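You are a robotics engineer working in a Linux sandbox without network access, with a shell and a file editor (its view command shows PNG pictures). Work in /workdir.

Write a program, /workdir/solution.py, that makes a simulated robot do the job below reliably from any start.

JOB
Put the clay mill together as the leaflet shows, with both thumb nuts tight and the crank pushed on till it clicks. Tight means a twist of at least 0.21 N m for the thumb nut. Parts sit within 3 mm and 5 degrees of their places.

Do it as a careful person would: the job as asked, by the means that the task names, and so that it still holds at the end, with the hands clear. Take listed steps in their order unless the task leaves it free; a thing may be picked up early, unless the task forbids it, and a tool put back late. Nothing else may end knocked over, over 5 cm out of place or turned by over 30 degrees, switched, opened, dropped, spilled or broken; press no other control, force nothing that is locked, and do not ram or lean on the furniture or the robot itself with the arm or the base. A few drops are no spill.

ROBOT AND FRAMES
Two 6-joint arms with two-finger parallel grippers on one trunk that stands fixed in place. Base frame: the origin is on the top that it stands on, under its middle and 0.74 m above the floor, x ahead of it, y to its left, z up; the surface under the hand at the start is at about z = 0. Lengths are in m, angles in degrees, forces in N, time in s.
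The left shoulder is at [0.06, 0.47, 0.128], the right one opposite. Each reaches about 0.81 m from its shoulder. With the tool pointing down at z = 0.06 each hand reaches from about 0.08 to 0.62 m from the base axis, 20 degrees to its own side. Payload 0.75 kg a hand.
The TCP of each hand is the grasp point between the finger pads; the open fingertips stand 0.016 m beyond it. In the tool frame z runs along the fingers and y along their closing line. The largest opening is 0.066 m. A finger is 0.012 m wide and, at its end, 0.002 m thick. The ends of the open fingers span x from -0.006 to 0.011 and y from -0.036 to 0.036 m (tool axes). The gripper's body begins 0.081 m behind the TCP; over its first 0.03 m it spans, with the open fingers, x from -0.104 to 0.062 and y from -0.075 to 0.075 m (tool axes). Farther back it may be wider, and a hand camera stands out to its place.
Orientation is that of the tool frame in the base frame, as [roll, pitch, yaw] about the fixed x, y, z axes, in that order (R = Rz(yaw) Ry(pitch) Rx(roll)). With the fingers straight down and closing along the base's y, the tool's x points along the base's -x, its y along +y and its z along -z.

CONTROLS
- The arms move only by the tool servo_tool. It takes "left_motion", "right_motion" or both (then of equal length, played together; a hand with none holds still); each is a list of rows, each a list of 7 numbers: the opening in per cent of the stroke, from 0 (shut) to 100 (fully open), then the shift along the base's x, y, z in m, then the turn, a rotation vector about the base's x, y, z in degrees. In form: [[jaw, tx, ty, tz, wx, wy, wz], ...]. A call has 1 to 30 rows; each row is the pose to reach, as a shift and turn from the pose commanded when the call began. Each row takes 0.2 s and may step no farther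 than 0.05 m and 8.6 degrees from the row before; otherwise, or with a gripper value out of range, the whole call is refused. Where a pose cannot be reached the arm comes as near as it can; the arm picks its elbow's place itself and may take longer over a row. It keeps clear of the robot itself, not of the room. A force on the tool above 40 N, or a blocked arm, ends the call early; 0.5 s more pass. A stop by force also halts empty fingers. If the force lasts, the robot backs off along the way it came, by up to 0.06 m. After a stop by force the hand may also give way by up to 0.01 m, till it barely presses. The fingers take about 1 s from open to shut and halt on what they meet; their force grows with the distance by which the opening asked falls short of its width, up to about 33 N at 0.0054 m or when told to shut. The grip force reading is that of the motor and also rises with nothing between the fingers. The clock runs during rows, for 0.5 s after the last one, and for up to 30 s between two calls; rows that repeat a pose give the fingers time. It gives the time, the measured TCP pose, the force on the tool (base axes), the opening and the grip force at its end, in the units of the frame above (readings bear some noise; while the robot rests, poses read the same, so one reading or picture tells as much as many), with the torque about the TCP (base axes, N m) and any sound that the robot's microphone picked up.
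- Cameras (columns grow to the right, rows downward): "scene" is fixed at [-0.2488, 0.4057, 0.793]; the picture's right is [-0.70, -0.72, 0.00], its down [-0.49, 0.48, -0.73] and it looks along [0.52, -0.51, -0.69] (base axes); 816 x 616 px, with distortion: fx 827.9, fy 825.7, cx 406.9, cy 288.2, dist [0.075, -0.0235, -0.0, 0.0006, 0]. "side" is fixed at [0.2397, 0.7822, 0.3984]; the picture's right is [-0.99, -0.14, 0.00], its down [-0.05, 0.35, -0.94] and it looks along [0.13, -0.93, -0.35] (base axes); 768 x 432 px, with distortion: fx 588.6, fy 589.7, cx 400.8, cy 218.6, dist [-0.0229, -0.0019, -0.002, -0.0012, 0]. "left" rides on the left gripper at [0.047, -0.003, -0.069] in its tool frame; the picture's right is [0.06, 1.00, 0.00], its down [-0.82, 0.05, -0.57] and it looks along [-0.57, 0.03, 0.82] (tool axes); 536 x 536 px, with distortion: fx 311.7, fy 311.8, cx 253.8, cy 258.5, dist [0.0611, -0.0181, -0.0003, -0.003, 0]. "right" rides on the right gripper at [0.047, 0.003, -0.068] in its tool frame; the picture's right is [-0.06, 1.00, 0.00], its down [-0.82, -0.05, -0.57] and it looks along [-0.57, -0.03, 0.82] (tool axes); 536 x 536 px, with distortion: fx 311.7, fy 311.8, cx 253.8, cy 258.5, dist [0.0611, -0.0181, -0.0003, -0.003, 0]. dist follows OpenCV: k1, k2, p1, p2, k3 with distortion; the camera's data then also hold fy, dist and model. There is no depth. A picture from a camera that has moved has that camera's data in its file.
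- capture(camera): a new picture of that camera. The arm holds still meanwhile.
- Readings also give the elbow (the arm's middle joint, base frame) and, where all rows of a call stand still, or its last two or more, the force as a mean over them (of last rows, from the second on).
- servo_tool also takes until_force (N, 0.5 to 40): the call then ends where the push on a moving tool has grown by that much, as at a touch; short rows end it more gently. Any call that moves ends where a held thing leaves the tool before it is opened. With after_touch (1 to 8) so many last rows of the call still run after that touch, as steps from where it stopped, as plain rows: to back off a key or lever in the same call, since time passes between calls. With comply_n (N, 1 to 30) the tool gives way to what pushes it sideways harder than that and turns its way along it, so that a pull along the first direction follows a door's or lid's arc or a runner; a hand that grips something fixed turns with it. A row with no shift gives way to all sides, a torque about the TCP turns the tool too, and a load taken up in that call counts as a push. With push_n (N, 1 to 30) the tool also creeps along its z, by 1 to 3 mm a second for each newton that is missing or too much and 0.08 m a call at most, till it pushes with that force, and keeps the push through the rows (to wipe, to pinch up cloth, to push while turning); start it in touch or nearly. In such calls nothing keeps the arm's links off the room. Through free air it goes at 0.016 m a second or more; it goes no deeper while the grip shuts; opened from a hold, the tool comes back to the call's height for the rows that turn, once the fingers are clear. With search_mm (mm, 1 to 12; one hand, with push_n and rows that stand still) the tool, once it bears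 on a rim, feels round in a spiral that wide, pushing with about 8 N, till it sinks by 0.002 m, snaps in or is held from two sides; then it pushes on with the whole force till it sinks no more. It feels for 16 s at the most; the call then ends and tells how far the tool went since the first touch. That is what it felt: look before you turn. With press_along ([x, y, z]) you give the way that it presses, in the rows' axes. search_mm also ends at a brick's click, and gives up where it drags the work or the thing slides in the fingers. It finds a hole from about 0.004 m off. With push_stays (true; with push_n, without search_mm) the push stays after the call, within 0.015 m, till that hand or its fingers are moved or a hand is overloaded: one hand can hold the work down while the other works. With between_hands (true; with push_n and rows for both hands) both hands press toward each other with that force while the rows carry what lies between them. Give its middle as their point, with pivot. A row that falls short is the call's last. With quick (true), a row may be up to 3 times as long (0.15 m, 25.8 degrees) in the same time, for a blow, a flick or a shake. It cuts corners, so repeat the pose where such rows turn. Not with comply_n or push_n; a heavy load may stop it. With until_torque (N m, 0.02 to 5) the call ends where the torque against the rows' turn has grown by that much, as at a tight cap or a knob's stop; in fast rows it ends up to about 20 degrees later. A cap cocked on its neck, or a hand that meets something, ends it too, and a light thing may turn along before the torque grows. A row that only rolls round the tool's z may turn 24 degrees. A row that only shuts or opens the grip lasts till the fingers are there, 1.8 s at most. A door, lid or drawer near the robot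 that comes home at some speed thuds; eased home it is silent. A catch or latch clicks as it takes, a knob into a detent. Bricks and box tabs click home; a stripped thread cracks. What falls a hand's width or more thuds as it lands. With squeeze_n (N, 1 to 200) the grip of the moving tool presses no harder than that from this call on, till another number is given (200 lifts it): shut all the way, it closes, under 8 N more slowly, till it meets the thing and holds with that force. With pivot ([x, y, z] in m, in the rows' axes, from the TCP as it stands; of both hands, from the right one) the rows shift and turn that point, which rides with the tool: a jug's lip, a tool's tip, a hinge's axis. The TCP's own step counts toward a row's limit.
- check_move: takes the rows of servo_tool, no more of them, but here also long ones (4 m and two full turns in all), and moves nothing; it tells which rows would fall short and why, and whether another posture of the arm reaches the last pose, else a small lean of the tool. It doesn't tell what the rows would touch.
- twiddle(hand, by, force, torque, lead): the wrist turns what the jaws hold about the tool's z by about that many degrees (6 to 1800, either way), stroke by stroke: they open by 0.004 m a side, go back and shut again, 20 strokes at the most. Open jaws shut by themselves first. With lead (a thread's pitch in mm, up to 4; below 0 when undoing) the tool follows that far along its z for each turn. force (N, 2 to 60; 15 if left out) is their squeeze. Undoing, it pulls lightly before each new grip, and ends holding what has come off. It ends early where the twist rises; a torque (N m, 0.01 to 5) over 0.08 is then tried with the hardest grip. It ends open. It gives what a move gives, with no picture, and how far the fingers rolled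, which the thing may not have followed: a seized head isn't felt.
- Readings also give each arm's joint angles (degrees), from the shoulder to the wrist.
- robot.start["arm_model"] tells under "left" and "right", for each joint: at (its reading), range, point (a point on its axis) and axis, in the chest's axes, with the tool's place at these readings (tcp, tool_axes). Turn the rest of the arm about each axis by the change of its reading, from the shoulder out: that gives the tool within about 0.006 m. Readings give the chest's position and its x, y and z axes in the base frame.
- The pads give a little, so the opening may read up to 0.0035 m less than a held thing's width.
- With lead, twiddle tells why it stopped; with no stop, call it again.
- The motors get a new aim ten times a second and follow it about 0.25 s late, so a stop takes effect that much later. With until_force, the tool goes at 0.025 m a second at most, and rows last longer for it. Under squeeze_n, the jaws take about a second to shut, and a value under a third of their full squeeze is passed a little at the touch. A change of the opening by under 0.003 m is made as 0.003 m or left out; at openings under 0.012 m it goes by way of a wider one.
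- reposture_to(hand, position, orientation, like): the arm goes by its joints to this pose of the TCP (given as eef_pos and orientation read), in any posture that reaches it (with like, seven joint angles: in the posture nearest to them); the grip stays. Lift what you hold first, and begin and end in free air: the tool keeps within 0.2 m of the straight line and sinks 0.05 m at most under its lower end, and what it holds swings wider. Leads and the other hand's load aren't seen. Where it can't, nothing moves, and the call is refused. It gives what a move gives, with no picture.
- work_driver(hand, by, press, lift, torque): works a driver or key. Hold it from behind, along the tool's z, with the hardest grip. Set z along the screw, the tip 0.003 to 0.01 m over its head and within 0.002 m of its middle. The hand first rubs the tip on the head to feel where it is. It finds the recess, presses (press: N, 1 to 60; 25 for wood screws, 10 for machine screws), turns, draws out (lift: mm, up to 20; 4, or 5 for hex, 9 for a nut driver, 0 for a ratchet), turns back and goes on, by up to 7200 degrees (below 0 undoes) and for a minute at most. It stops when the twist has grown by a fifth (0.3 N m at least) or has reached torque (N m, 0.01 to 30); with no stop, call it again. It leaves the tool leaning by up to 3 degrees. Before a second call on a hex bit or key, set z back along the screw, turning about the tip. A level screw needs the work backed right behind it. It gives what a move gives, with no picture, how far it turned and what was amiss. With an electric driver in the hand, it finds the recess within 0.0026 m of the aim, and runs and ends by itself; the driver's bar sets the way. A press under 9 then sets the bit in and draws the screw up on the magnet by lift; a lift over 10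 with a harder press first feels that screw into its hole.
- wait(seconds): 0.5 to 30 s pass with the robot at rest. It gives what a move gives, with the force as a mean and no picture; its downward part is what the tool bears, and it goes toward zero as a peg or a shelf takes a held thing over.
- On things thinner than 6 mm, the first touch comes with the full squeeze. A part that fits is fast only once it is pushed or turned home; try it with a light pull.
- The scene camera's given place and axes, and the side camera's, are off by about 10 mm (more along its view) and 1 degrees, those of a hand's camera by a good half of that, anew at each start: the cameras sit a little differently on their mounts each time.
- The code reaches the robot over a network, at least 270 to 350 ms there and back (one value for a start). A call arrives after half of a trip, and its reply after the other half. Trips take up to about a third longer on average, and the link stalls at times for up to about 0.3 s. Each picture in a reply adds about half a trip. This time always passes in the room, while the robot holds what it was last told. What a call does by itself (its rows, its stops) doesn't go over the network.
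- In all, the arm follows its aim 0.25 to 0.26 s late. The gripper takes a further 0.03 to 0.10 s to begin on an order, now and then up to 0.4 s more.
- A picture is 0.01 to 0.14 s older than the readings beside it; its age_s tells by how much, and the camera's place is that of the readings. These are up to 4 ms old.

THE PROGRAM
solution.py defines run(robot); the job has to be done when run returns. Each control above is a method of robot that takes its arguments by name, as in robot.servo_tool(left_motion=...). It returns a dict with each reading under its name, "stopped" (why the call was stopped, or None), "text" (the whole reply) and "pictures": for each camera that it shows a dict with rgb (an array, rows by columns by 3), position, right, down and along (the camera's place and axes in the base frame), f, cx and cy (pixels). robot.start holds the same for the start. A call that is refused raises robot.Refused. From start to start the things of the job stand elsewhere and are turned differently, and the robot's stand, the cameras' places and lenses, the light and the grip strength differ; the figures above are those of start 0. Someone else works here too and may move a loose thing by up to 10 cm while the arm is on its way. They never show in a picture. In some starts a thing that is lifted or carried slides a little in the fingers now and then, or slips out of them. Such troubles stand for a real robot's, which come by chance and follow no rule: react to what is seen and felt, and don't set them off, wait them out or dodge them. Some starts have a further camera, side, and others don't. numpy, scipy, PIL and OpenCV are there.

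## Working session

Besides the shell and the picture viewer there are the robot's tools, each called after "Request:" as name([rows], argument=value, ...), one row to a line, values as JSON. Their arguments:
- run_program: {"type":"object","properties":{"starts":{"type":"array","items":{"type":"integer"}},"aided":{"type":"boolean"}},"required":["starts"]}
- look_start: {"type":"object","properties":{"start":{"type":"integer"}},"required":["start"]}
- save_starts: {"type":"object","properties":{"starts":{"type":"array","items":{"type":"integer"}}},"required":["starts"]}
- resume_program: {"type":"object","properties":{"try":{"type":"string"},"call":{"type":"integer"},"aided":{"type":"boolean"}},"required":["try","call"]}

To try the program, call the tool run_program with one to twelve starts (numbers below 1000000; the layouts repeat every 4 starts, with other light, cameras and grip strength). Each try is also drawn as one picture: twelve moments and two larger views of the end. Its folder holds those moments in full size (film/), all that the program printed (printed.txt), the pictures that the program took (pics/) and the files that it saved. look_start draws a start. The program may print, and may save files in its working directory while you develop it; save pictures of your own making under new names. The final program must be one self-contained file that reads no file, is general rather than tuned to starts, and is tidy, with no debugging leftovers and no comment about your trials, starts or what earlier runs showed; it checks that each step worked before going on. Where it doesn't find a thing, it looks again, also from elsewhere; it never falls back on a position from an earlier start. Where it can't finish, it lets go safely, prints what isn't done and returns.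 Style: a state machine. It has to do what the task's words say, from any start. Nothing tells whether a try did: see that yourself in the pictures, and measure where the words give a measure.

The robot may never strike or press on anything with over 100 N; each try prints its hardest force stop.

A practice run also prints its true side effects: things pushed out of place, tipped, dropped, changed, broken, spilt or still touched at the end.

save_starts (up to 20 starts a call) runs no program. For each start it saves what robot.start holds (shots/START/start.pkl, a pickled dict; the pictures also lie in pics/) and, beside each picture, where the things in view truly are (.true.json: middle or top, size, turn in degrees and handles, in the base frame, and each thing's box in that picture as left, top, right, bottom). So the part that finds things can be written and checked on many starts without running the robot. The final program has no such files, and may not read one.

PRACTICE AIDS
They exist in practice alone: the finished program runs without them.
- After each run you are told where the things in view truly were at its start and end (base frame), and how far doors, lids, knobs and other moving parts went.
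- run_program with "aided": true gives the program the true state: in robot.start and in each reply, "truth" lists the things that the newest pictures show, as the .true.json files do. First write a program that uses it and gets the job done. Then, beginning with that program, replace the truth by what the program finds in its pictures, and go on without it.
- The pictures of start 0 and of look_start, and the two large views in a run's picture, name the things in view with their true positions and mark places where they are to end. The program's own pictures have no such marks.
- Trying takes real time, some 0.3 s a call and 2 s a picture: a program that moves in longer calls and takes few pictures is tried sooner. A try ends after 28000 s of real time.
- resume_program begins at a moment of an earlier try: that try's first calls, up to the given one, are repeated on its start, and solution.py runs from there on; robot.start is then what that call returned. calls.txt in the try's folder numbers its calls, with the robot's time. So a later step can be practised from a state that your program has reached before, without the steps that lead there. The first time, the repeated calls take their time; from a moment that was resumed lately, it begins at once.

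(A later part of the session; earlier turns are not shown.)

```bash
cd /workdir && cat src/f_parts.py
```

```text
# ---------------------------------------------------------------------------
# The parts: how they lie, how they are held, where they belong, how they are found
# ---------------------------------------------------------------------------

class Hold:
    """A way to grip a part: the tool's pose in the part's axes, and the width between the fingers."""

    def __init__(self, point, width, axes=HERE, lean=0.0, depth=0.0):
        self.tool = shift(*point) @ axes @ spin(y=lean) @ DOWN @ shift(*((0, 0, depth) - FINGERTIP))
        self.width = width


def holds_round(point, width, yaw, depth):
    """Holds from all sides of a level closing line through the point."""
    return [Hold(point, width, spin(z=yaw + flip), lean, depth) for flip in (0, 180) for lean in np.arange(0, 360, 15)]


def holds_on_edge(point, width):
    """Holds across the thickness of a flat part that stands on its edge."""
    return [Hold(point, width, spin(x=-90) @ spin(z=flip)) for flip in (0, 180)]


class Kind:
    """A sort of part. It is fitted with one of its holds; the spare ones only move it about the table.

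    It usually lies in the first of its lyings. One that can't be put upright at once is put down halfway.
    Its clarity is the share of its outline that shows at best: bright steel mirrors the table."""

    def __init__(self, name, shape, paints, period, holds, spare=(), tipped=(), halfway=(), flips=(), clarity=1.0):
        def resting(ways):
            return [shift(z=-apply(way, shape.corners)[:, 2].min()) @ way for way in ways]

        self.name, self.shape, self.paints, self.period = name, shape, paints, period
        self.holds, self.spare, self.clarity = holds, list(spare), clarity
        self.rolls = holds is ROLLER_HOLDS
        self.upright, self.halfway = resting([HERE])[0], resting(halfway)
        self.lyings = [shift(z=REST_HEIGHT)] * self.rolls + [self.upright] + resting(tipped)
        self.symmetries = [flip @ spin(z=yaw) for flip in (HERE, *flips) for yaw in np.arange(0, 360, period)]
        self.skin = np.vstack([shape.corners, shape.core[::5]])


def upside_down(height):
    return shift(z=height) @ spin(y=180)


def bearing_kind(name, paint, height, groove_below, groove_above, depth):
    even, on_side = groove_below == groove_above, [spin(x=90), spin(y=90)]
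    spare = holds_round((0, 0, height / 2), 27, 0, 3)
    spare += holds_round((0, 11, height / 2), 35.8, 90, 3) + holds_round((0, -11, height / 2), 35.8, 90, 3)
    return Kind(name, bearing_shape(paint, height, groove_below, groove_above), [paint], 180,
                [Hold((0, 0, height - depth), 27)], spare, tipped=on_side + [spin(y=180)] * (not even),
                halfway=on_side, flips=[upside_down(height)] * even)


REST_HEIGHT = 26.0
ROLLER_HOLDS = [Hold((0, 0, 0), 36, spin(z=yaw), depth=8) for yaw in (90, -90)]
ROLLED = [spin(y=20), spin(y=-20)]
TOPPLING = [spin(x=45)]
EITHER_FACE, LEANS = (HERE, spin(x=180)), (-45, -30, -15, 0, 15, 30, 45)
CRANK_HOLDS = [Hold((22, -20, 0), 8, face, depth=6) for face in EITHER_FACE]
CRANK_SPARES = [Hold(point, width, face @ spin(z=yaw + flip), lean, 2) for face in EITHER_FACE for flip in (0, 180) for lean in LEANS
                for point, width, yaw in (((22, -20, 0), 8, 0), ((46, -42, 0), 19.4, 90))]
GUIDE_HOLDS = [Hold((0, side * 61.5, 6.5), 3, lean=-23) for side in (1, -1)]
GUIDE_SPARES = [Hold((0, side * 61.5, 10), 3, lean=lean) for side in (1, -1) for lean in LEANS]
BRASS_BEARING = bearing_kind("brass bearing", "brass", 22, False, True, 10)
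MIDDLE_BEARING = bearing_kind("middle bearing", "white", 38, True, True, 11)
TOP_BEARING = bearing_kind("top bearing", "orange", 32, True, False, 9.5)
DRIVE_ROLLER = Kind("drive roller", roller_shape("steel", True), ["steel"], 360, ROLLER_HOLDS, flips=ROLLED, clarity=0.5)
TOP_ROLLER = Kind("top roller", roller_shape("white", False), ["white", "steel"], 180, ROLLER_HOLDS, flips=ROLLED)
BAR = Kind("bridge bar", bar_shape(), ["steel"], 180, [Hold((0, 0, 3), 22)],
           holds_round((0, 0, 6), 22, 0, 3) + holds_on_edge((0, 3, 6), 12), [spin(x=90)], TOPPLING, [upside_down(12)], clarity=0.85)
NUT = Kind("thumb nut", nut_shape(), ["black"], 15, [Hold((-1.5, 0, 4), 28)],
           holds_round((0, 0, 7), 28, 0, 4) + holds_on_edge((0, 4, 7), 14), [spin(x=90)], TOPPLING, [upside_down(14)])
GUIDE = Kind("feed guide", guide_shape(), ["steel"], 180, GUIDE_HOLDS, GUIDE_SPARES)
CRANK = Kind("crank", crank_shape(), ["red", "black"], 360, CRANK_HOLDS, CRANK_SPARES, tipped=[spin(y=180)])
LARGE = [DRIVE_ROLLER, TOP_ROLLER, GUIDE, CRANK]


class Seat:
    """A part's place in the frame. Coming from its gate, against the way out, it meets its guides at the entry."""

    def __init__(self, kind, place, entry, gate, out=(0, 0, 1)):
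        self.kind, self.place, self.entry = kind, place, entry
        self.gate, self.out = np.array(gate, float), np.array(out, float)
        self.name = kind.name + {TOWER_Y: " (left)", -TOWER_Y: " (right)"}.get(place[1, 3], "")

    def at(self, distance):
        return shift(*(distance * self.out)) @ self.place

    def ways_in(self):
        """The crank goes on with its arm aslant, to either side; afterwards it hangs down."""
        if self.kind is not CRANK:
            return [self]
        return [Seat(CRANK, self.place @ spin(y=side), self.entry, self.gate, self.out) for side in (-45, 52)]


def both_towers(kind, x, z, top):
    return [Seat(kind, shift(x, side * TOWER_Y, z), top - z, (0, 0, STUD_TOP + 18 - z)) for side in (-1, 1)]


BAR_TOP = POST_TOP + 12
LEAFLET = [
    *both_towers(BRASS_BEARING, 0, SILL, POST_TOP),
    Seat(DRIVE_ROLLER, shift(z=DRIVE_Z), 18, (0, 0, STUD_TOP + 18 - DRIVE_Z)),
    *both_towers(MIDDLE_BEARING, 0, DRIVE_Z, POST_TOP),
    Seat(TOP_ROLLER, shift(z=TOP_Z), 18, (0, 0, STUD_TOP + 18 - TOP_Z)),
    *both_towers(TOP_BEARING, 0, TOP_Z, POST_TOP),
    *both_towers(BAR, 0, POST_TOP, STUD_TOP),
    *both_towers(NUT, -POST_X, BAR_TOP, STUD_TOP),
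    Seat(GUIDE, shift(PEG_X, 0, PEG_TOP), PEG_PIN_TOP - PEG_TOP, (-22, 0, 32)),
    Seat(CRANK, shift(0, SHAFT_END + 15, DRIVE_Z) @ spin(y=90), 15, (0, -40, 0), out=(0, -1, 0)),
]
LIKELY, SURE = 0.35, 0.6


class Part:
    """A loose part as a picture showed it."""

    def __init__(self, kind, place, score, eye):
        self.kind, self.place, self.score, self.eye = kind, place, score, eye

    @property
    def middle(self):
        return apply(self.place, self.kind.shape.middle)


def levelled(place, lying):
    """The pose that lies like this, with the place's spot on the table and its turn about the vertical."""
    return shift(*place[:2, 3], lying[2, 3]) @ spin(z=yaw_of(place @ inverse(lying))) @ pose(rotation=lying[:3, :3])


def in_work_area(point):
    return 20 < point[0] < 600 and abs(point[1]) < 620


def shown_at(picture, image, points, blockers):
    """The map's values at those of the points that the picture shows."""
    points = points[picture.inside(points)]
    points = points[~picture.hidden(points, blockers)]
    return sample(image, picture.project(points)[None])[0] if len(points) else np.zeros(0)


def shaft_at(picture, place, reach, blockers):
    """Whether a thin shaft shows this far along a roller's axis: from -1 (bare table) to 1; 0 where it can't be seen."""
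    strips = [shown_at(picture, picture.paint("steel"), apply(place, [(x, reach + y, 0) for y in range(-6, 7)]), blockers)
              for x in (-13, -2.5, 0, 2.5, 13)]
    if min(map(len, strips)) < 8:
        return 0.0
    steel = [strip.mean() for strip in strips]
    return float((2 * ramp(max(steel[1:4]), 0.15, 0.6) - 1) * ramp(max(steel[0], steel[4]), 0.6, 0.3))


def told_apart(picture, part, blockers):
    """The steel roller shines in bands, and has a long end: weighs a roller's score and turns it the right way."""
    body = apply(part.place, [(x, y, 0) for x in range(-13, 14, 2) for y in range(-50, 51, 10)])
    light = shown_at(picture, picture.logs[..., 2].copy(), body, blockers)
    sheen = ramp(np.ptp(np.percentile(light, [10, 90])), 0.18, 0.32) if len(light) > 40 else 0.5
    short_end, long_end = (shaft_at(picture, part.place, reach, blockers) for reach in (111, -111))
    steely = np.clip(0.15 + 0.75 * sheen + 0.6 * max(short_end, long_end), 0.1, 1)
    if part.kind is TOP_ROLLER:
        part.score *= 1.1 - steely
        return part
    part.score *= steely * (0.9 + 0.1 * abs(long_end - short_end))
    if long_end < short_end - 0.1:
        part.place = part.place @ spin(z=180)
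    return part


def judge(picture, kind, place, blockers, spread, close, thorough=False):
    """The part drawn onto the picture's edges from this pose, scored by its outline and paint; from afar, also by what is round it."""
    spread = [spread, spread, 0.3 if kind.rolls else 0.7, 0.4, 0.4, 1.6 * spread]
    reaches = (10, 6, 4, 3) if length(place[:3, 3] - picture.camera[:3, 3]) < 220 else (6, 4, 3, 3)
    if thorough:
        fit = seek(picture, kind.shape, place, spread, blockers, reaches, levelled(place, HERE))
    else:
        fit = refine([picture], kind.shape, place, spread, blockers, reaches)
    cover, _ = best_shift(picture, kind.shape, fit.place, kind.paints, paint_cover(picture, kind.paints), 1)
    score = np.sqrt(fit.support / kind.clarity) * max(cover, 0) * ramp(fit.shown, 0.1, 0.4 if close else 0.7)
    if kind.rolls and not close:
        score *= 0.35 + 0.65 * ramp(sum(shaft_at(picture, fit.place, reach, blockers) for reach in (84, -84)), 0, 1.2)
    elif not close:
        score *= 0.3 + 0.7 * ramp(stands_free(picture, kind.shape, fit.place), 0.4, 0.75)
    return Part(kind, levelled(fit.place, place), float(score), picture.camera[:3, 3])


def match_part(picture, kind, lying, seed, blockers, reach, close=False):
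    """The part of this kind that shows best, lying this way, within some pixels of the seed; None if there is none."""
    tint = paint_cover(picture, kind.paints)
    matches = match_lying(picture, kind.shape, lying, kind.paints, tint, seed, kind.period if lying[2, 2] > 0.9 else 360, reach)
    if close:
        matches.append(best_shift(picture, kind.shape, lying, kind.paints, tint, 10))
    parts = [judge(picture, kind, place, blockers, 6.0, close) for cover, place in matches if cover > 0.2]
    best = max(parts, key=lambda part: part.score, default=None)
    if best and close:
        best = max(best, judge(picture, kind, best.place, blockers, 6.0, True, thorough=True), key=lambda part: part.score)
        if kind.rolls and best.place[:3, 1] @ lying[:3, 1] < 0:
            best.place = best.place @ spin(z=180)
    return told_apart(picture, best, blockers) if best and kind.rolls else best


def spot_parts(picture, kind, lying, blockers):
    """All that looks like a part of this kind, lying this way."""
    reach, eye = kind.shape.reach, picture.camera[:3, 3]
    height = apply(lying, kind.shape.middle)[2]
    for seed in seeds_of(picture, paint_cover(picture, kind.paints[:1]), height, 0.25 * reach ** 2, max(45, 2 * reach)):
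        if in_work_area(seed) and length(seed - eye) < 560:
            part = match_part(picture, kind, lying, seed, blockers, int(8 + 0.6 * reach * picture.focal[0] / length(seed - eye)))
            if part and part.score > 0.25 and in_work_area(part.middle):
                yield part


def pick_out(sightings, known, missing):
    """The likeliest of the sightings, as many of each kind as are missing, none hidden by or inside another thing."""
    def weight(part):
        agreeing = [other.score for other in sightings if other.kind is part.kind and length(other.eye - part.eye) > 20
                    and length(other.middle - part.middle) < 8]
        return part.score + 0.5 * max(agreeing, default=0) + 0.5 * (part.kind in LARGE) * (part.score > 0.5)

    chosen, things = [], list(known)
    for part in sorted(sightings, key=weight, reverse=True):
        if sum(other.kind is part.kind for other in chosen) < missing[part.kind]:
            if not any(shape.hides(apply(inverse(place), part.eye), apply(inverse(place), [part.middle]), 4.0)[0]
                       for shape, place in things):
                chosen.append(part)
                things.append((part.kind.shape, part.place))
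    return chosen


def best_lying(pictures, kind, lyings, seed, blockers):
    """The pose near the seed that all the pictures bear out best, with its mean score; None if nothing shows there."""
    found = []
    for lying in lyings:
        for picture in pictures:
            part = match_part(picture, kind, lying, seed, blockers, 70, close=True)
            if part and part.score > 0.2:
                others = [judge(other, kind, part.place, blockers, 1.5, True).score for other in pictures if other is not picture]
                part.score = np.mean([part.score] + others)
                found.append(part)
    best = max(found, key=lambda part: part.score, default=None)
    return best and propped_up(pictures, best, blockers)


def propped_up(pictures, part, blockers):
    """The part as it leans on something, if that fits the pictures clearly better than lying flat."""
    kind = part.kind
    flat = refine(pictures, kind.shape, part.place, [2, 2, 0.7, 0.4, 0.4, 2], blockers)
    if flat.support > 0.75 * kind.clarity:
        return part
    tilts = [(0, 0)] + [(size * np.cos(way), size * np.sin(way)) for size in (8, 20) for way in np.arange(8) * np.pi / 4]
    starts = [shift(*part.middle) @ spin(*tilt) @ shift(*-part.middle) @ part.place for tilt in tilts]
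    starts = [shift(z=max(0, -apply(start, kind.shape.corners)[:, 2].min())) @ start for start in starts]
    fits = [refine(pictures, kind.shape, start, [8, 8, 6, 8, 8, 8], blockers, (18, 12, 8, 5, 3, 3)) for start in starts]
    fits = [fit for fit in fits if -2.5 < apply(fit.place, kind.shape.corners)[:, 2].min() < PLATE[2] + 2.5]
    best = max(fits, key=lambda fit: fit.support, default=flat)
    if best.support < flat.support + 0.12:
        return part
    score = np.mean([judge(picture, kind, best.place, blockers, 1.5, True).score for picture in pictures])
    return Part(kind, best.place, score, part.eye) if score > part.score else part
```

```bash
cd /workdir && cat src/g_plan.py src/e_hand.py
```

```text
# ---------------------------------------------------------------------------
# The bench: what stands where, and which hand takes which part how
# ---------------------------------------------------------------------------

HOVER, FINGER_GAP, TIGHT_GAP = 55.0, 8.0, 4.0
TABLE_GRID = np.array([(x, y, 0) for x in range(60, 570, 10) for y in range(-560, 570, 10)], float)
ROBOT_FEET = [(block_shape((-70, -70, 0), (70, 70, 60)), shift(60, y)) for y in (-470, 470)]
ROBOT_FEET += [(block_shape((-55, -55, 0), (55, 55, 60)), HERE), (block_shape((-35, -35, 0), (35, 35, 700)), HERE)]
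ROLLER_REST = block_shape((-30, -56, -REST_HEIGHT), (30, 56, 2))


class Move:
    """One part taken by one hand, for a seat or for another place on the table."""

    def __init__(self, hand, part, symmetry, hold, gap, ease):
        self.hand, self.part, self.symmetry, self.hold, self.gap, self.ease = hand, part, symmetry, hold, gap, ease
        self.seat, self.spots, self.carried = None, [], False

    @property
    def origin(self):
        return self.part.place @ self.symmetry

    @property
    def tool(self):
        return self.origin @ self.hold.tool


class Bench:
    """What is known of the table and the things on it."""

    def __init__(self, hands, frame):
        self.hands, self.frame = hands, frame
        self.loose, self.fitted, self.doubted, self.rests = [], [], [], []
        self.bare = np.zeros(len(TABLE_GRID), bool)
        self.failures = Counter()

    def assembly(self, frame=None):
        frame = self.frame if frame is None else frame
        return [(FRAME, frame)] + [(seat.kind.shape, frame @ seat.place) for seat in self.fitted]

    def things(self, without=None):
        return self.assembly() + [(part.kind.shape, part.place) for part in self.loose if part is not without]

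    def obstacles(self, without=None):
        return self.things(without) + ROBOT_FEET + [(ROLLER_REST, place) for place in self.rests]

    def missing(self):
        """How many parts of each kind are neither fitted nor known to lie somewhere."""
        return Counter(seat.kind for seat in LEAFLET) - Counter(thing.kind for thing in self.loose + self.fitted)

    def on_plate(self, point):
        return bool(np.all(np.abs(apply(inverse(self.frame), point)[:2]) < PLATE[:2]))

    def spot(self, picture, fallen):
        """What the picture shows of the missing parts; fallen ones may lie any way up, and on the frame's plate."""
        self.note_bare(picture)
        for kind in self.missing():
            for floor in (0, PLATE[2]) if fallen else (0,):
                for lying in kind.lyings if fallen else kind.lyings[:1]:
                    for part in spot_parts(picture, kind, shift(z=floor) @ lying, self.things()):
                        if self.on_plate(part.middle) == bool(floor):
                            yield part

    def likeliest(self, sightings, least):
        """The sightings that are best taken for the missing parts; those that proved false before count less."""
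        def doubts(part):
            return sum(other.kind is part.kind and length(other.middle - part.middle) < 25 for other in self.doubted)

        weighed = [Part(part.kind, part.place, part.score * 0.6 ** doubts(part), part.eye) for part in sightings]
        return pick_out([part for part in weighed if part.score > least], self.things() + ROBOT_FEET, self.missing())

    def note_bare(self, picture):
        near = np.flatnonzero(picture.inside(TABLE_GRID) & (np.linalg.norm(TABLE_GRID - picture.camera[:3, 3], axis=1) < 550))
        if len(near):
            wood = np.where(picture.finger_mask(), np.float32(0), picture.paint("wood"))
            self.bare[near] |= sample(wood, picture.project(TABLE_GRID[near])[None])[0] > 0.5

    def take_up(self, part):
        self.loose.remove(part)
        if part.kind.rolls and abs(part.place[2, 3] - REST_HEIGHT) < 3:
            self.rests.append(part.place)
        else:
            self.bare |= np.linalg.norm(TABLE_GRID[:, :2] - part.middle[:2], axis=1) < part.kind.shape.reach + 10

    def lay_down(self, part):
        self.loose.append(part)
        self.rests = [place for place in self.rests if length(place[:3, 3] - part.place[:3, 3]) > 10]

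    def ease(self, hand, tool, width, obstacles, gap=FINGER_GAP):
        """How well the hand can come down to this pose on the table: the higher the better, None if it can't."""
        if tool[2, 2] > -0.62:
            return None
        way = [tool @ shift(z=-back) for back in (0, 20, HOVER)]
        points, palm = hand_points(width + 2 * gap), apply(tool, PALM_SKIN)
        if apply(tool, points)[:, 2].min() < 0.5 or palm[:, 2].min() < 8:
            return None
        if not all(hand.reaches(step, 3) for step in way + [shift(z=HOVER) @ tool]):
            return None
        room = min(clearance(apply(step, points), obstacles, 16) for step in way)
        if room < gap / 2:
            return None
        joints = hand.joints(tool)
        from_shoulder = np.linalg.norm(palm[palm[:, 2] < 135, :2] - hand.shoulder[:2], axis=1).min(initial=999)
        return (room - 25 * (1 + tool[2, 2]) - 0.03 * abs(joints[5]) - 0.15 * max(0, 65 - joints[2])
                - 0.3 * max(0, palm[:, 0].max() - 540) - 0.3 * max(0, 130 - from_shoulder))

    def fetches(self, hand, parts, holds, gap):
        """All ways for the hand to take one of the parts, with this gap between it and each open finger."""
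        moves = []
        for part in parts:
            others = self.obstacles(part)
            for hold in holds:
                for symmetry in part.kind.symmetries:
                    ease = self.ease(hand, part.place @ symmetry @ hold.tool, hold.width, others, gap)
                    if ease is not None:
                        moves.append(Move(hand, part, symmetry, hold, gap, ease - 6 * self.failures[hand, hold, id(symmetry)]))
        return moves

    def fitters(self, seat):
        """The hands and holds that reach the seat, with how much the elbow has to spare; the best first."""
        found = []
        for way in seat.ways_in():
            for hand in self.hands:
                for hold in seat.kind.holds:
                    tools = [self.frame @ place @ hold.tool for place in (way.place, shift(*way.gate) @ way.place)]
                    if tools[0][2, 2] < 0 and all(hand.reaches(tool, 4) for tool in tools + [shift(z=12) @ tools[1]]):
                        joints = hand.joints(tools[1])
                        found.append((hand, hold, way, 0.3 * min(joints[2], 80) - 0.03 * abs(joints[5])))
        return sorted(found, key=lambda entry: -entry[3])

    def direct_moves(self, seat, parts, gap):
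        moves = []
        for hand, hold, way, spare in self.fitters(seat):
            for move in self.fetches(hand, parts, [hold], gap):
                move.seat, move.ease = way, move.ease + spare
                moves.append(move)
        return sorted(moves, key=lambda move: -move.ease)

    def free_spots(self, hands, part):
        """Bare places on the table that all these hands reach, the roomiest and handiest first."""
        kind, obstacles, spots = part.kind, self.obstacles(part), []
        for x, y, _ in TABLE_GRID[(TABLE_GRID[:, :2] % 20 == 0).all(1) & (TABLE_GRID[:, 0] < 470)]:
            above = shift(x, y, 90) @ DOWN
            elbows = [hand.joints(above)[2] for hand in hands]
            under = np.hypot(TABLE_GRID[:, 0] - x, TABLE_GRID[:, 1] - y) < kind.shape.reach + 12
            if min(elbows) > 34 and max(elbows) < 125 and self.bare[under].mean() > 0.95:
                room = clearance(np.array([(x, y, 6.0)]), obstacles, kind.shape.reach + 60) - kind.shape.reach
                if room > 12:
                    detour = length(part.middle[:2] - (x, y)) + length(self.frame[:2, 3] - (x, y))
                    spots.append((0.3 * room + 0.5 * min(*elbows, 70) - 0.02 * detour, x, y))
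        return [shift(x, y) for _, x, y in sorted(spots, reverse=True)[:40]]

    def set_downs(self, move, lying, fitter=None, fitting=None):
        """Places where the hand can put a part so held; from there the fitter, if any, can take it with its hold."""
        hand, hold, kind = move.hand, move.hold, move.part.kind
        obstacles, found = self.obstacles(move.part), []
        middle = apply(lying, kind.shape.middle)
        for spot in self.free_spots({hand, fitter or hand}, move.part):
            for yaw in range(0, 360, 30):
                place = spot @ spin(z=yaw) @ shift(-middle[0], -middle[1]) @ lying
                putting = self.ease(hand, place @ hold.tool, hold.width, obstacles)
                if putting is not None:
                    takings = [self.ease(fitter, place @ symmetry @ fitting.tool, fitting.width, obstacles)
                               for symmetry in kind.symmetries[::1 + len(kind.symmetries) // 12]] if fitter else [putting]
                    taking = max((ease for ease in takings if ease is not None), default=None)
                    if taking is not None:
                        turning = abs(hand.joints(place @ hold.tool)[5] - hand.joints(move.tool)[5])
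                        found.append((min(putting, taking) + 0.2 * (putting + taking) - 0.01 * turning, place))
            if len(found) > 40:
                break
        return [place for _, place in sorted(found, key=lambda entry: -entry[0])]

    def table_moves(self, seat, parts, gap):
        """Moves that bring a part to where, and how, a hand can take it for its seat, or else a step toward that."""
        kind = seat.kind
        for lying in [kind.upright] + kind.halfway + kind.lyings[-1:]:
            holds = [hold for hold in kind.holds + kind.spare if (lying @ hold.tool)[2, 2] < -0.62]
            takers = [(hand, hold) for hand, hold, _, _ in self.fitters(seat) if (lying @ hold.tool)[2, 2] < -0.9]
            chosen = [part for part in parts if takers or part.place[2, 2] < 0.5]
            moves = [move for hand in self.hands for move in self.fetches(hand, chosen, holds, gap)]
            tried = set()
            for move in sorted(moves, key=lambda move: -move.ease - 4 * (move.hold in kind.holds)):
                if len(tried) < 12 and (move.hand, move.hold, move.part) not in tried:
                    tried.add((move.hand, move.hold, move.part))
                    move.spots = next(filter(None, (self.set_downs(move, lying, *taker) for taker in takers or [()])), [])
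                    if move.spots:
                        yield move

    def moves(self, seat):
        """The moves that serve the seat, the best first."""
        parts = [part for part in self.loose if part.kind is seat.kind]
        for gap in (FINGER_GAP, TIGHT_GAP):
            yield from self.direct_moves(seat, parts, gap)[:10]
            yield from self.table_moves(seat, parts, gap)


class Setback(Exception):
    """A step didn't work out; the job goes on from a safe state."""


class Hand(Kinematics):
    """One arm with its gripper and camera. All poses going in and out are true poses."""

    def __init__(self, robot, side):
        super().__init__(robot.start, side)
        self.robot, self.side, self.told = robot, side, self.mount
        self.wood = table_colour([robot.start["pictures"][side]])
        self.sign = 1 if side == "left" else -1
        self.jaw, self.clicked = 100.0, False
        self.note(robot.start)

    def note(self, reply):
        self.reply = reply
        self.read = reading_of(reply, self.side)
        self.opening = reply[self.side + "_gripper_width"] * 1000
        self.force = np.array(reply[self.side + "_contact_force"], float)
        self.twist = reply[self.side + "_wrist_torque"][2]
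        self.clicked |= any(sound in str(reply.get("heard")) for sound in ("snap", "click"))
        return reply

    @property
    def tool(self):
        return self.true(self.read)

    def call(self, control, **arguments):
        try:
            return self.note(getattr(self.robot, control)(**arguments))
        except self.robot.Refused as refusal:
            raise Setback(f"{control} was refused: {refusal}")

    def rest(self, seconds=0.5):
        return self.call("wait", seconds=seconds)

    def rows(self, readings, base):
        steps = [difference(reading, base) for reading in readings]
        return {self.side + "_motion": [[self.jaw, *map(float, step[:3] / 1000), *map(float, step[3:])] for step in steps]}

    def play(self, tools, **options):
        """Runs through the poses, one a row, as steps from where the hand stands. False if it was cut short."""
        base, readings = self.read, [self.reading(tool) for tool in tools]
        while readings:
            count = next((k for k, reading in enumerate(readings[:30]) if length(difference(reading, base)[3:]) > 150), 30)
            batch, readings = readings[:count], readings[count:]
            reply = self.call("servo_tool", **self.rows(batch, base), **options)
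            if reply["stopped"] or "out of reach" in reply["text"]:
                return False
            base = batch[-1]
        return True

    def must(self, played):
        if not played:
            raise Setback(f"the {self.side} arm stopped on its way: {self.reply['stopped'] or 'out of reach'}")

    def can_follow(self, waypoints):
        """Asks the robot whether it can go through these poses."""
        tools = [tool for a, b in zip([self.tool] + waypoints, waypoints) for tool in between(a, b, 150, 45)]
        try:
            reply = self.robot.check_move(**self.rows([self.reading(tool) for tool in tools], self.read))
        except self.robot.Refused:
            return False
        return self.side + " hand would fall short" not in reply

    def glide(self, waypoints, stride=22.0, swing=6.0, **options):
        """Straight legs through the waypoints, easing off at each."""
        tools = []
        for start, end in zip([self.tool] + waypoints, waypoints):
            leg = between(start, end, stride, swing)
            slow_start = between(start, leg[0], stride / 2, swing / 2)
            slow_end = between(leg[-2], end, stride / 2, swing / 2) if len(leg) > 1 else []
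            tools += slow_start + leg[1:-1] + slow_end + [end]
        return self.play(tools + [tools[-1]], **options)

    def move(self, goal, stride=22.0, tolerance=4.0):
        """Goes straight to the goal, and once more if the soft joints left the hand well off it."""
        for _ in range(2):
            self.must(self.glide([goal], stride))
            if length(difference(goal, self.tool)[:3]) < tolerance:
                return

    def is_at(self, goal, tolerance, slack, up=UP):
        """Whether the hand is at the goal: within the tolerance across the way up, within the slack along it."""
        miss = difference(goal, self.tool)
        along = miss[:3] @ up
        return length(miss[:3] - along * up) < tolerance and abs(along) < slack and length(miss[3:]) < 0.2 + tolerance

    def settle(self, goal, tolerance, slack, up=UP, tries=4):
        """Brings the hand onto the goal. Small, dying circles keep the joints' friction from holding it short."""
        for attempt in range(tries):
            patience = 1 + 0.25 * attempt
            if self.is_at(goal, patience * tolerance, patience * slack, up):
                return
            lead = between(self.tool, goal, 6, 3)[:-1]
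            self.must(self.play(lead + wobble(goal, np.linspace(3.5, 0.3, 14), up) + [goal] * 2))

    def grip(self, opening, **options):
        """Opens or shuts the fingers to this width without moving the arm."""
        self.jaw = float(np.clip(100 * opening / WIDEST, 0, 100))
        return self.play([self.tool] * 3, **options)

    def shot(self):
        shot = self.robot.capture(camera=self.side)["pictures"][self.side]
        self.read = camera_of(shot) @ inverse(self.told)
        return shot

    def picture(self, shot, reading, opening):
        tool = self.true(reading)
        return Picture(shot, self.wood, tool @ self.mount, fingers_at(tool, opening))

    def look(self):
        return self.picture(self.shot(), self.read, self.opening)


def wobble(centre, radii, up=UP):
    """Poses that circle the centre at right angles to the way up, a quarter turn a row."""
    first = unit(np.cross(up, (0.3, 0.9, 0.1) if abs(up[1]) < 0.7 else (0, 0, 1)))
    ways = (first, np.cross(up, first), -first, -np.cross(up, first))
    return [shift(*(radius * ways[k % 4])) @ centre for k, radius in enumerate(radii)]


def clearance(points, obstacles, limit):
    """How near the points come to the table or to any of the (shape, pose) obstacles, up to the limit."""
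    middle = points.mean(0)
    reach = np.linalg.norm(points - middle, axis=1).max()
    for shape, place in obstacles:
        if length(apply(place, shape.middle) - middle) < reach + shape.reach + limit:
            limit = shape.gap(apply(inverse(place), points), limit)
    return limit


def at_height(hand, tool, height):
    """Waypoints that take the tool up to the height, drawn toward the shoulder where it is out of reach."""
    ways, inward = [], unit((hand.shoulder - tool[:3, 3]) * (1, 1, 0))
    while tool[2, 3] < height - 0.5:
        higher = shift(z=min(10, height - tool[2, 3])) @ tool
        if not hand.reaches(higher, 2):
            ways.append(tool)
            higher = next((shift(*(k * inward)) @ higher for k in range(4, 60, 4)
                           if hand.reaches(shift(*(k * inward)) @ higher, 2)), None)
            if higher is None:
                return None
        tool = higher
    return ways[:1] + [tool]


def route(hand, goal, points, obstacles, margin=14.0):
    """Waypoints up, across and down to the goal that keep the hand's points clear; None if there are none."""
    start = hand.tool
    ends = min(clearance(apply(tool, points), obstacles, margin) for tool in (start, goal))
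    for height in np.arange(min(start[2, 3], goal[2, 3]), 330, 20):
        rise, fall = at_height(hand, start, height), at_height(hand, goal, height)
        if rise is None or fall is None:
            return None
        for ways in crossings(hand, rise[-1], fall[-1]):
            waypoints = [start] + rise + ways + fall[::-1] + [goal]
            across = range(len(rise), len(rise) + len(ways) + 1)
            if all(leg_is_clear(hand, a, b, points, obstacles, margin if k in across else min(ends, 5) - 1.5, k < len(rise))
                   for k, (a, b) in enumerate(zip(waypoints, waypoints[1:]))):
                return [b for a, b in zip(waypoints, waypoints[1:]) if length(difference(b, a)) > 0.5] or [goal]
    return None


def crossings(hand, start, end):
    """Ways from start to end: straight, as the joints turn (the wrist's range may ask for it), or bowed away from the trunk."""
    first, last = hand.joints(start), hand.joints(end)
    yield []
    for bow in (0, 60, 120):
        yield [shift(x=bow) @ forward(hand.shoulder + hand.errors[6:], hand.errors[:6] + first + share * (last - first))
               for share in (1 / 3, 2 / 3)]


def leg_is_clear(hand, start, end, points, obstacles, margin, leaving):
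    twist = hand.joints(start)[5]
    for tool in between(start, end, 12, 8):
        last, twist = twist, hand.joints(tool)[5]
        placed = apply(tool, points)
        if (abs(twist - last) > 60 or not (leaving or hand.reaches(tool, -6))
                or min(placed[:, 2].min() + 2, clearance(placed, obstacles, margin + 1)) < margin):
            return False
    return True
```

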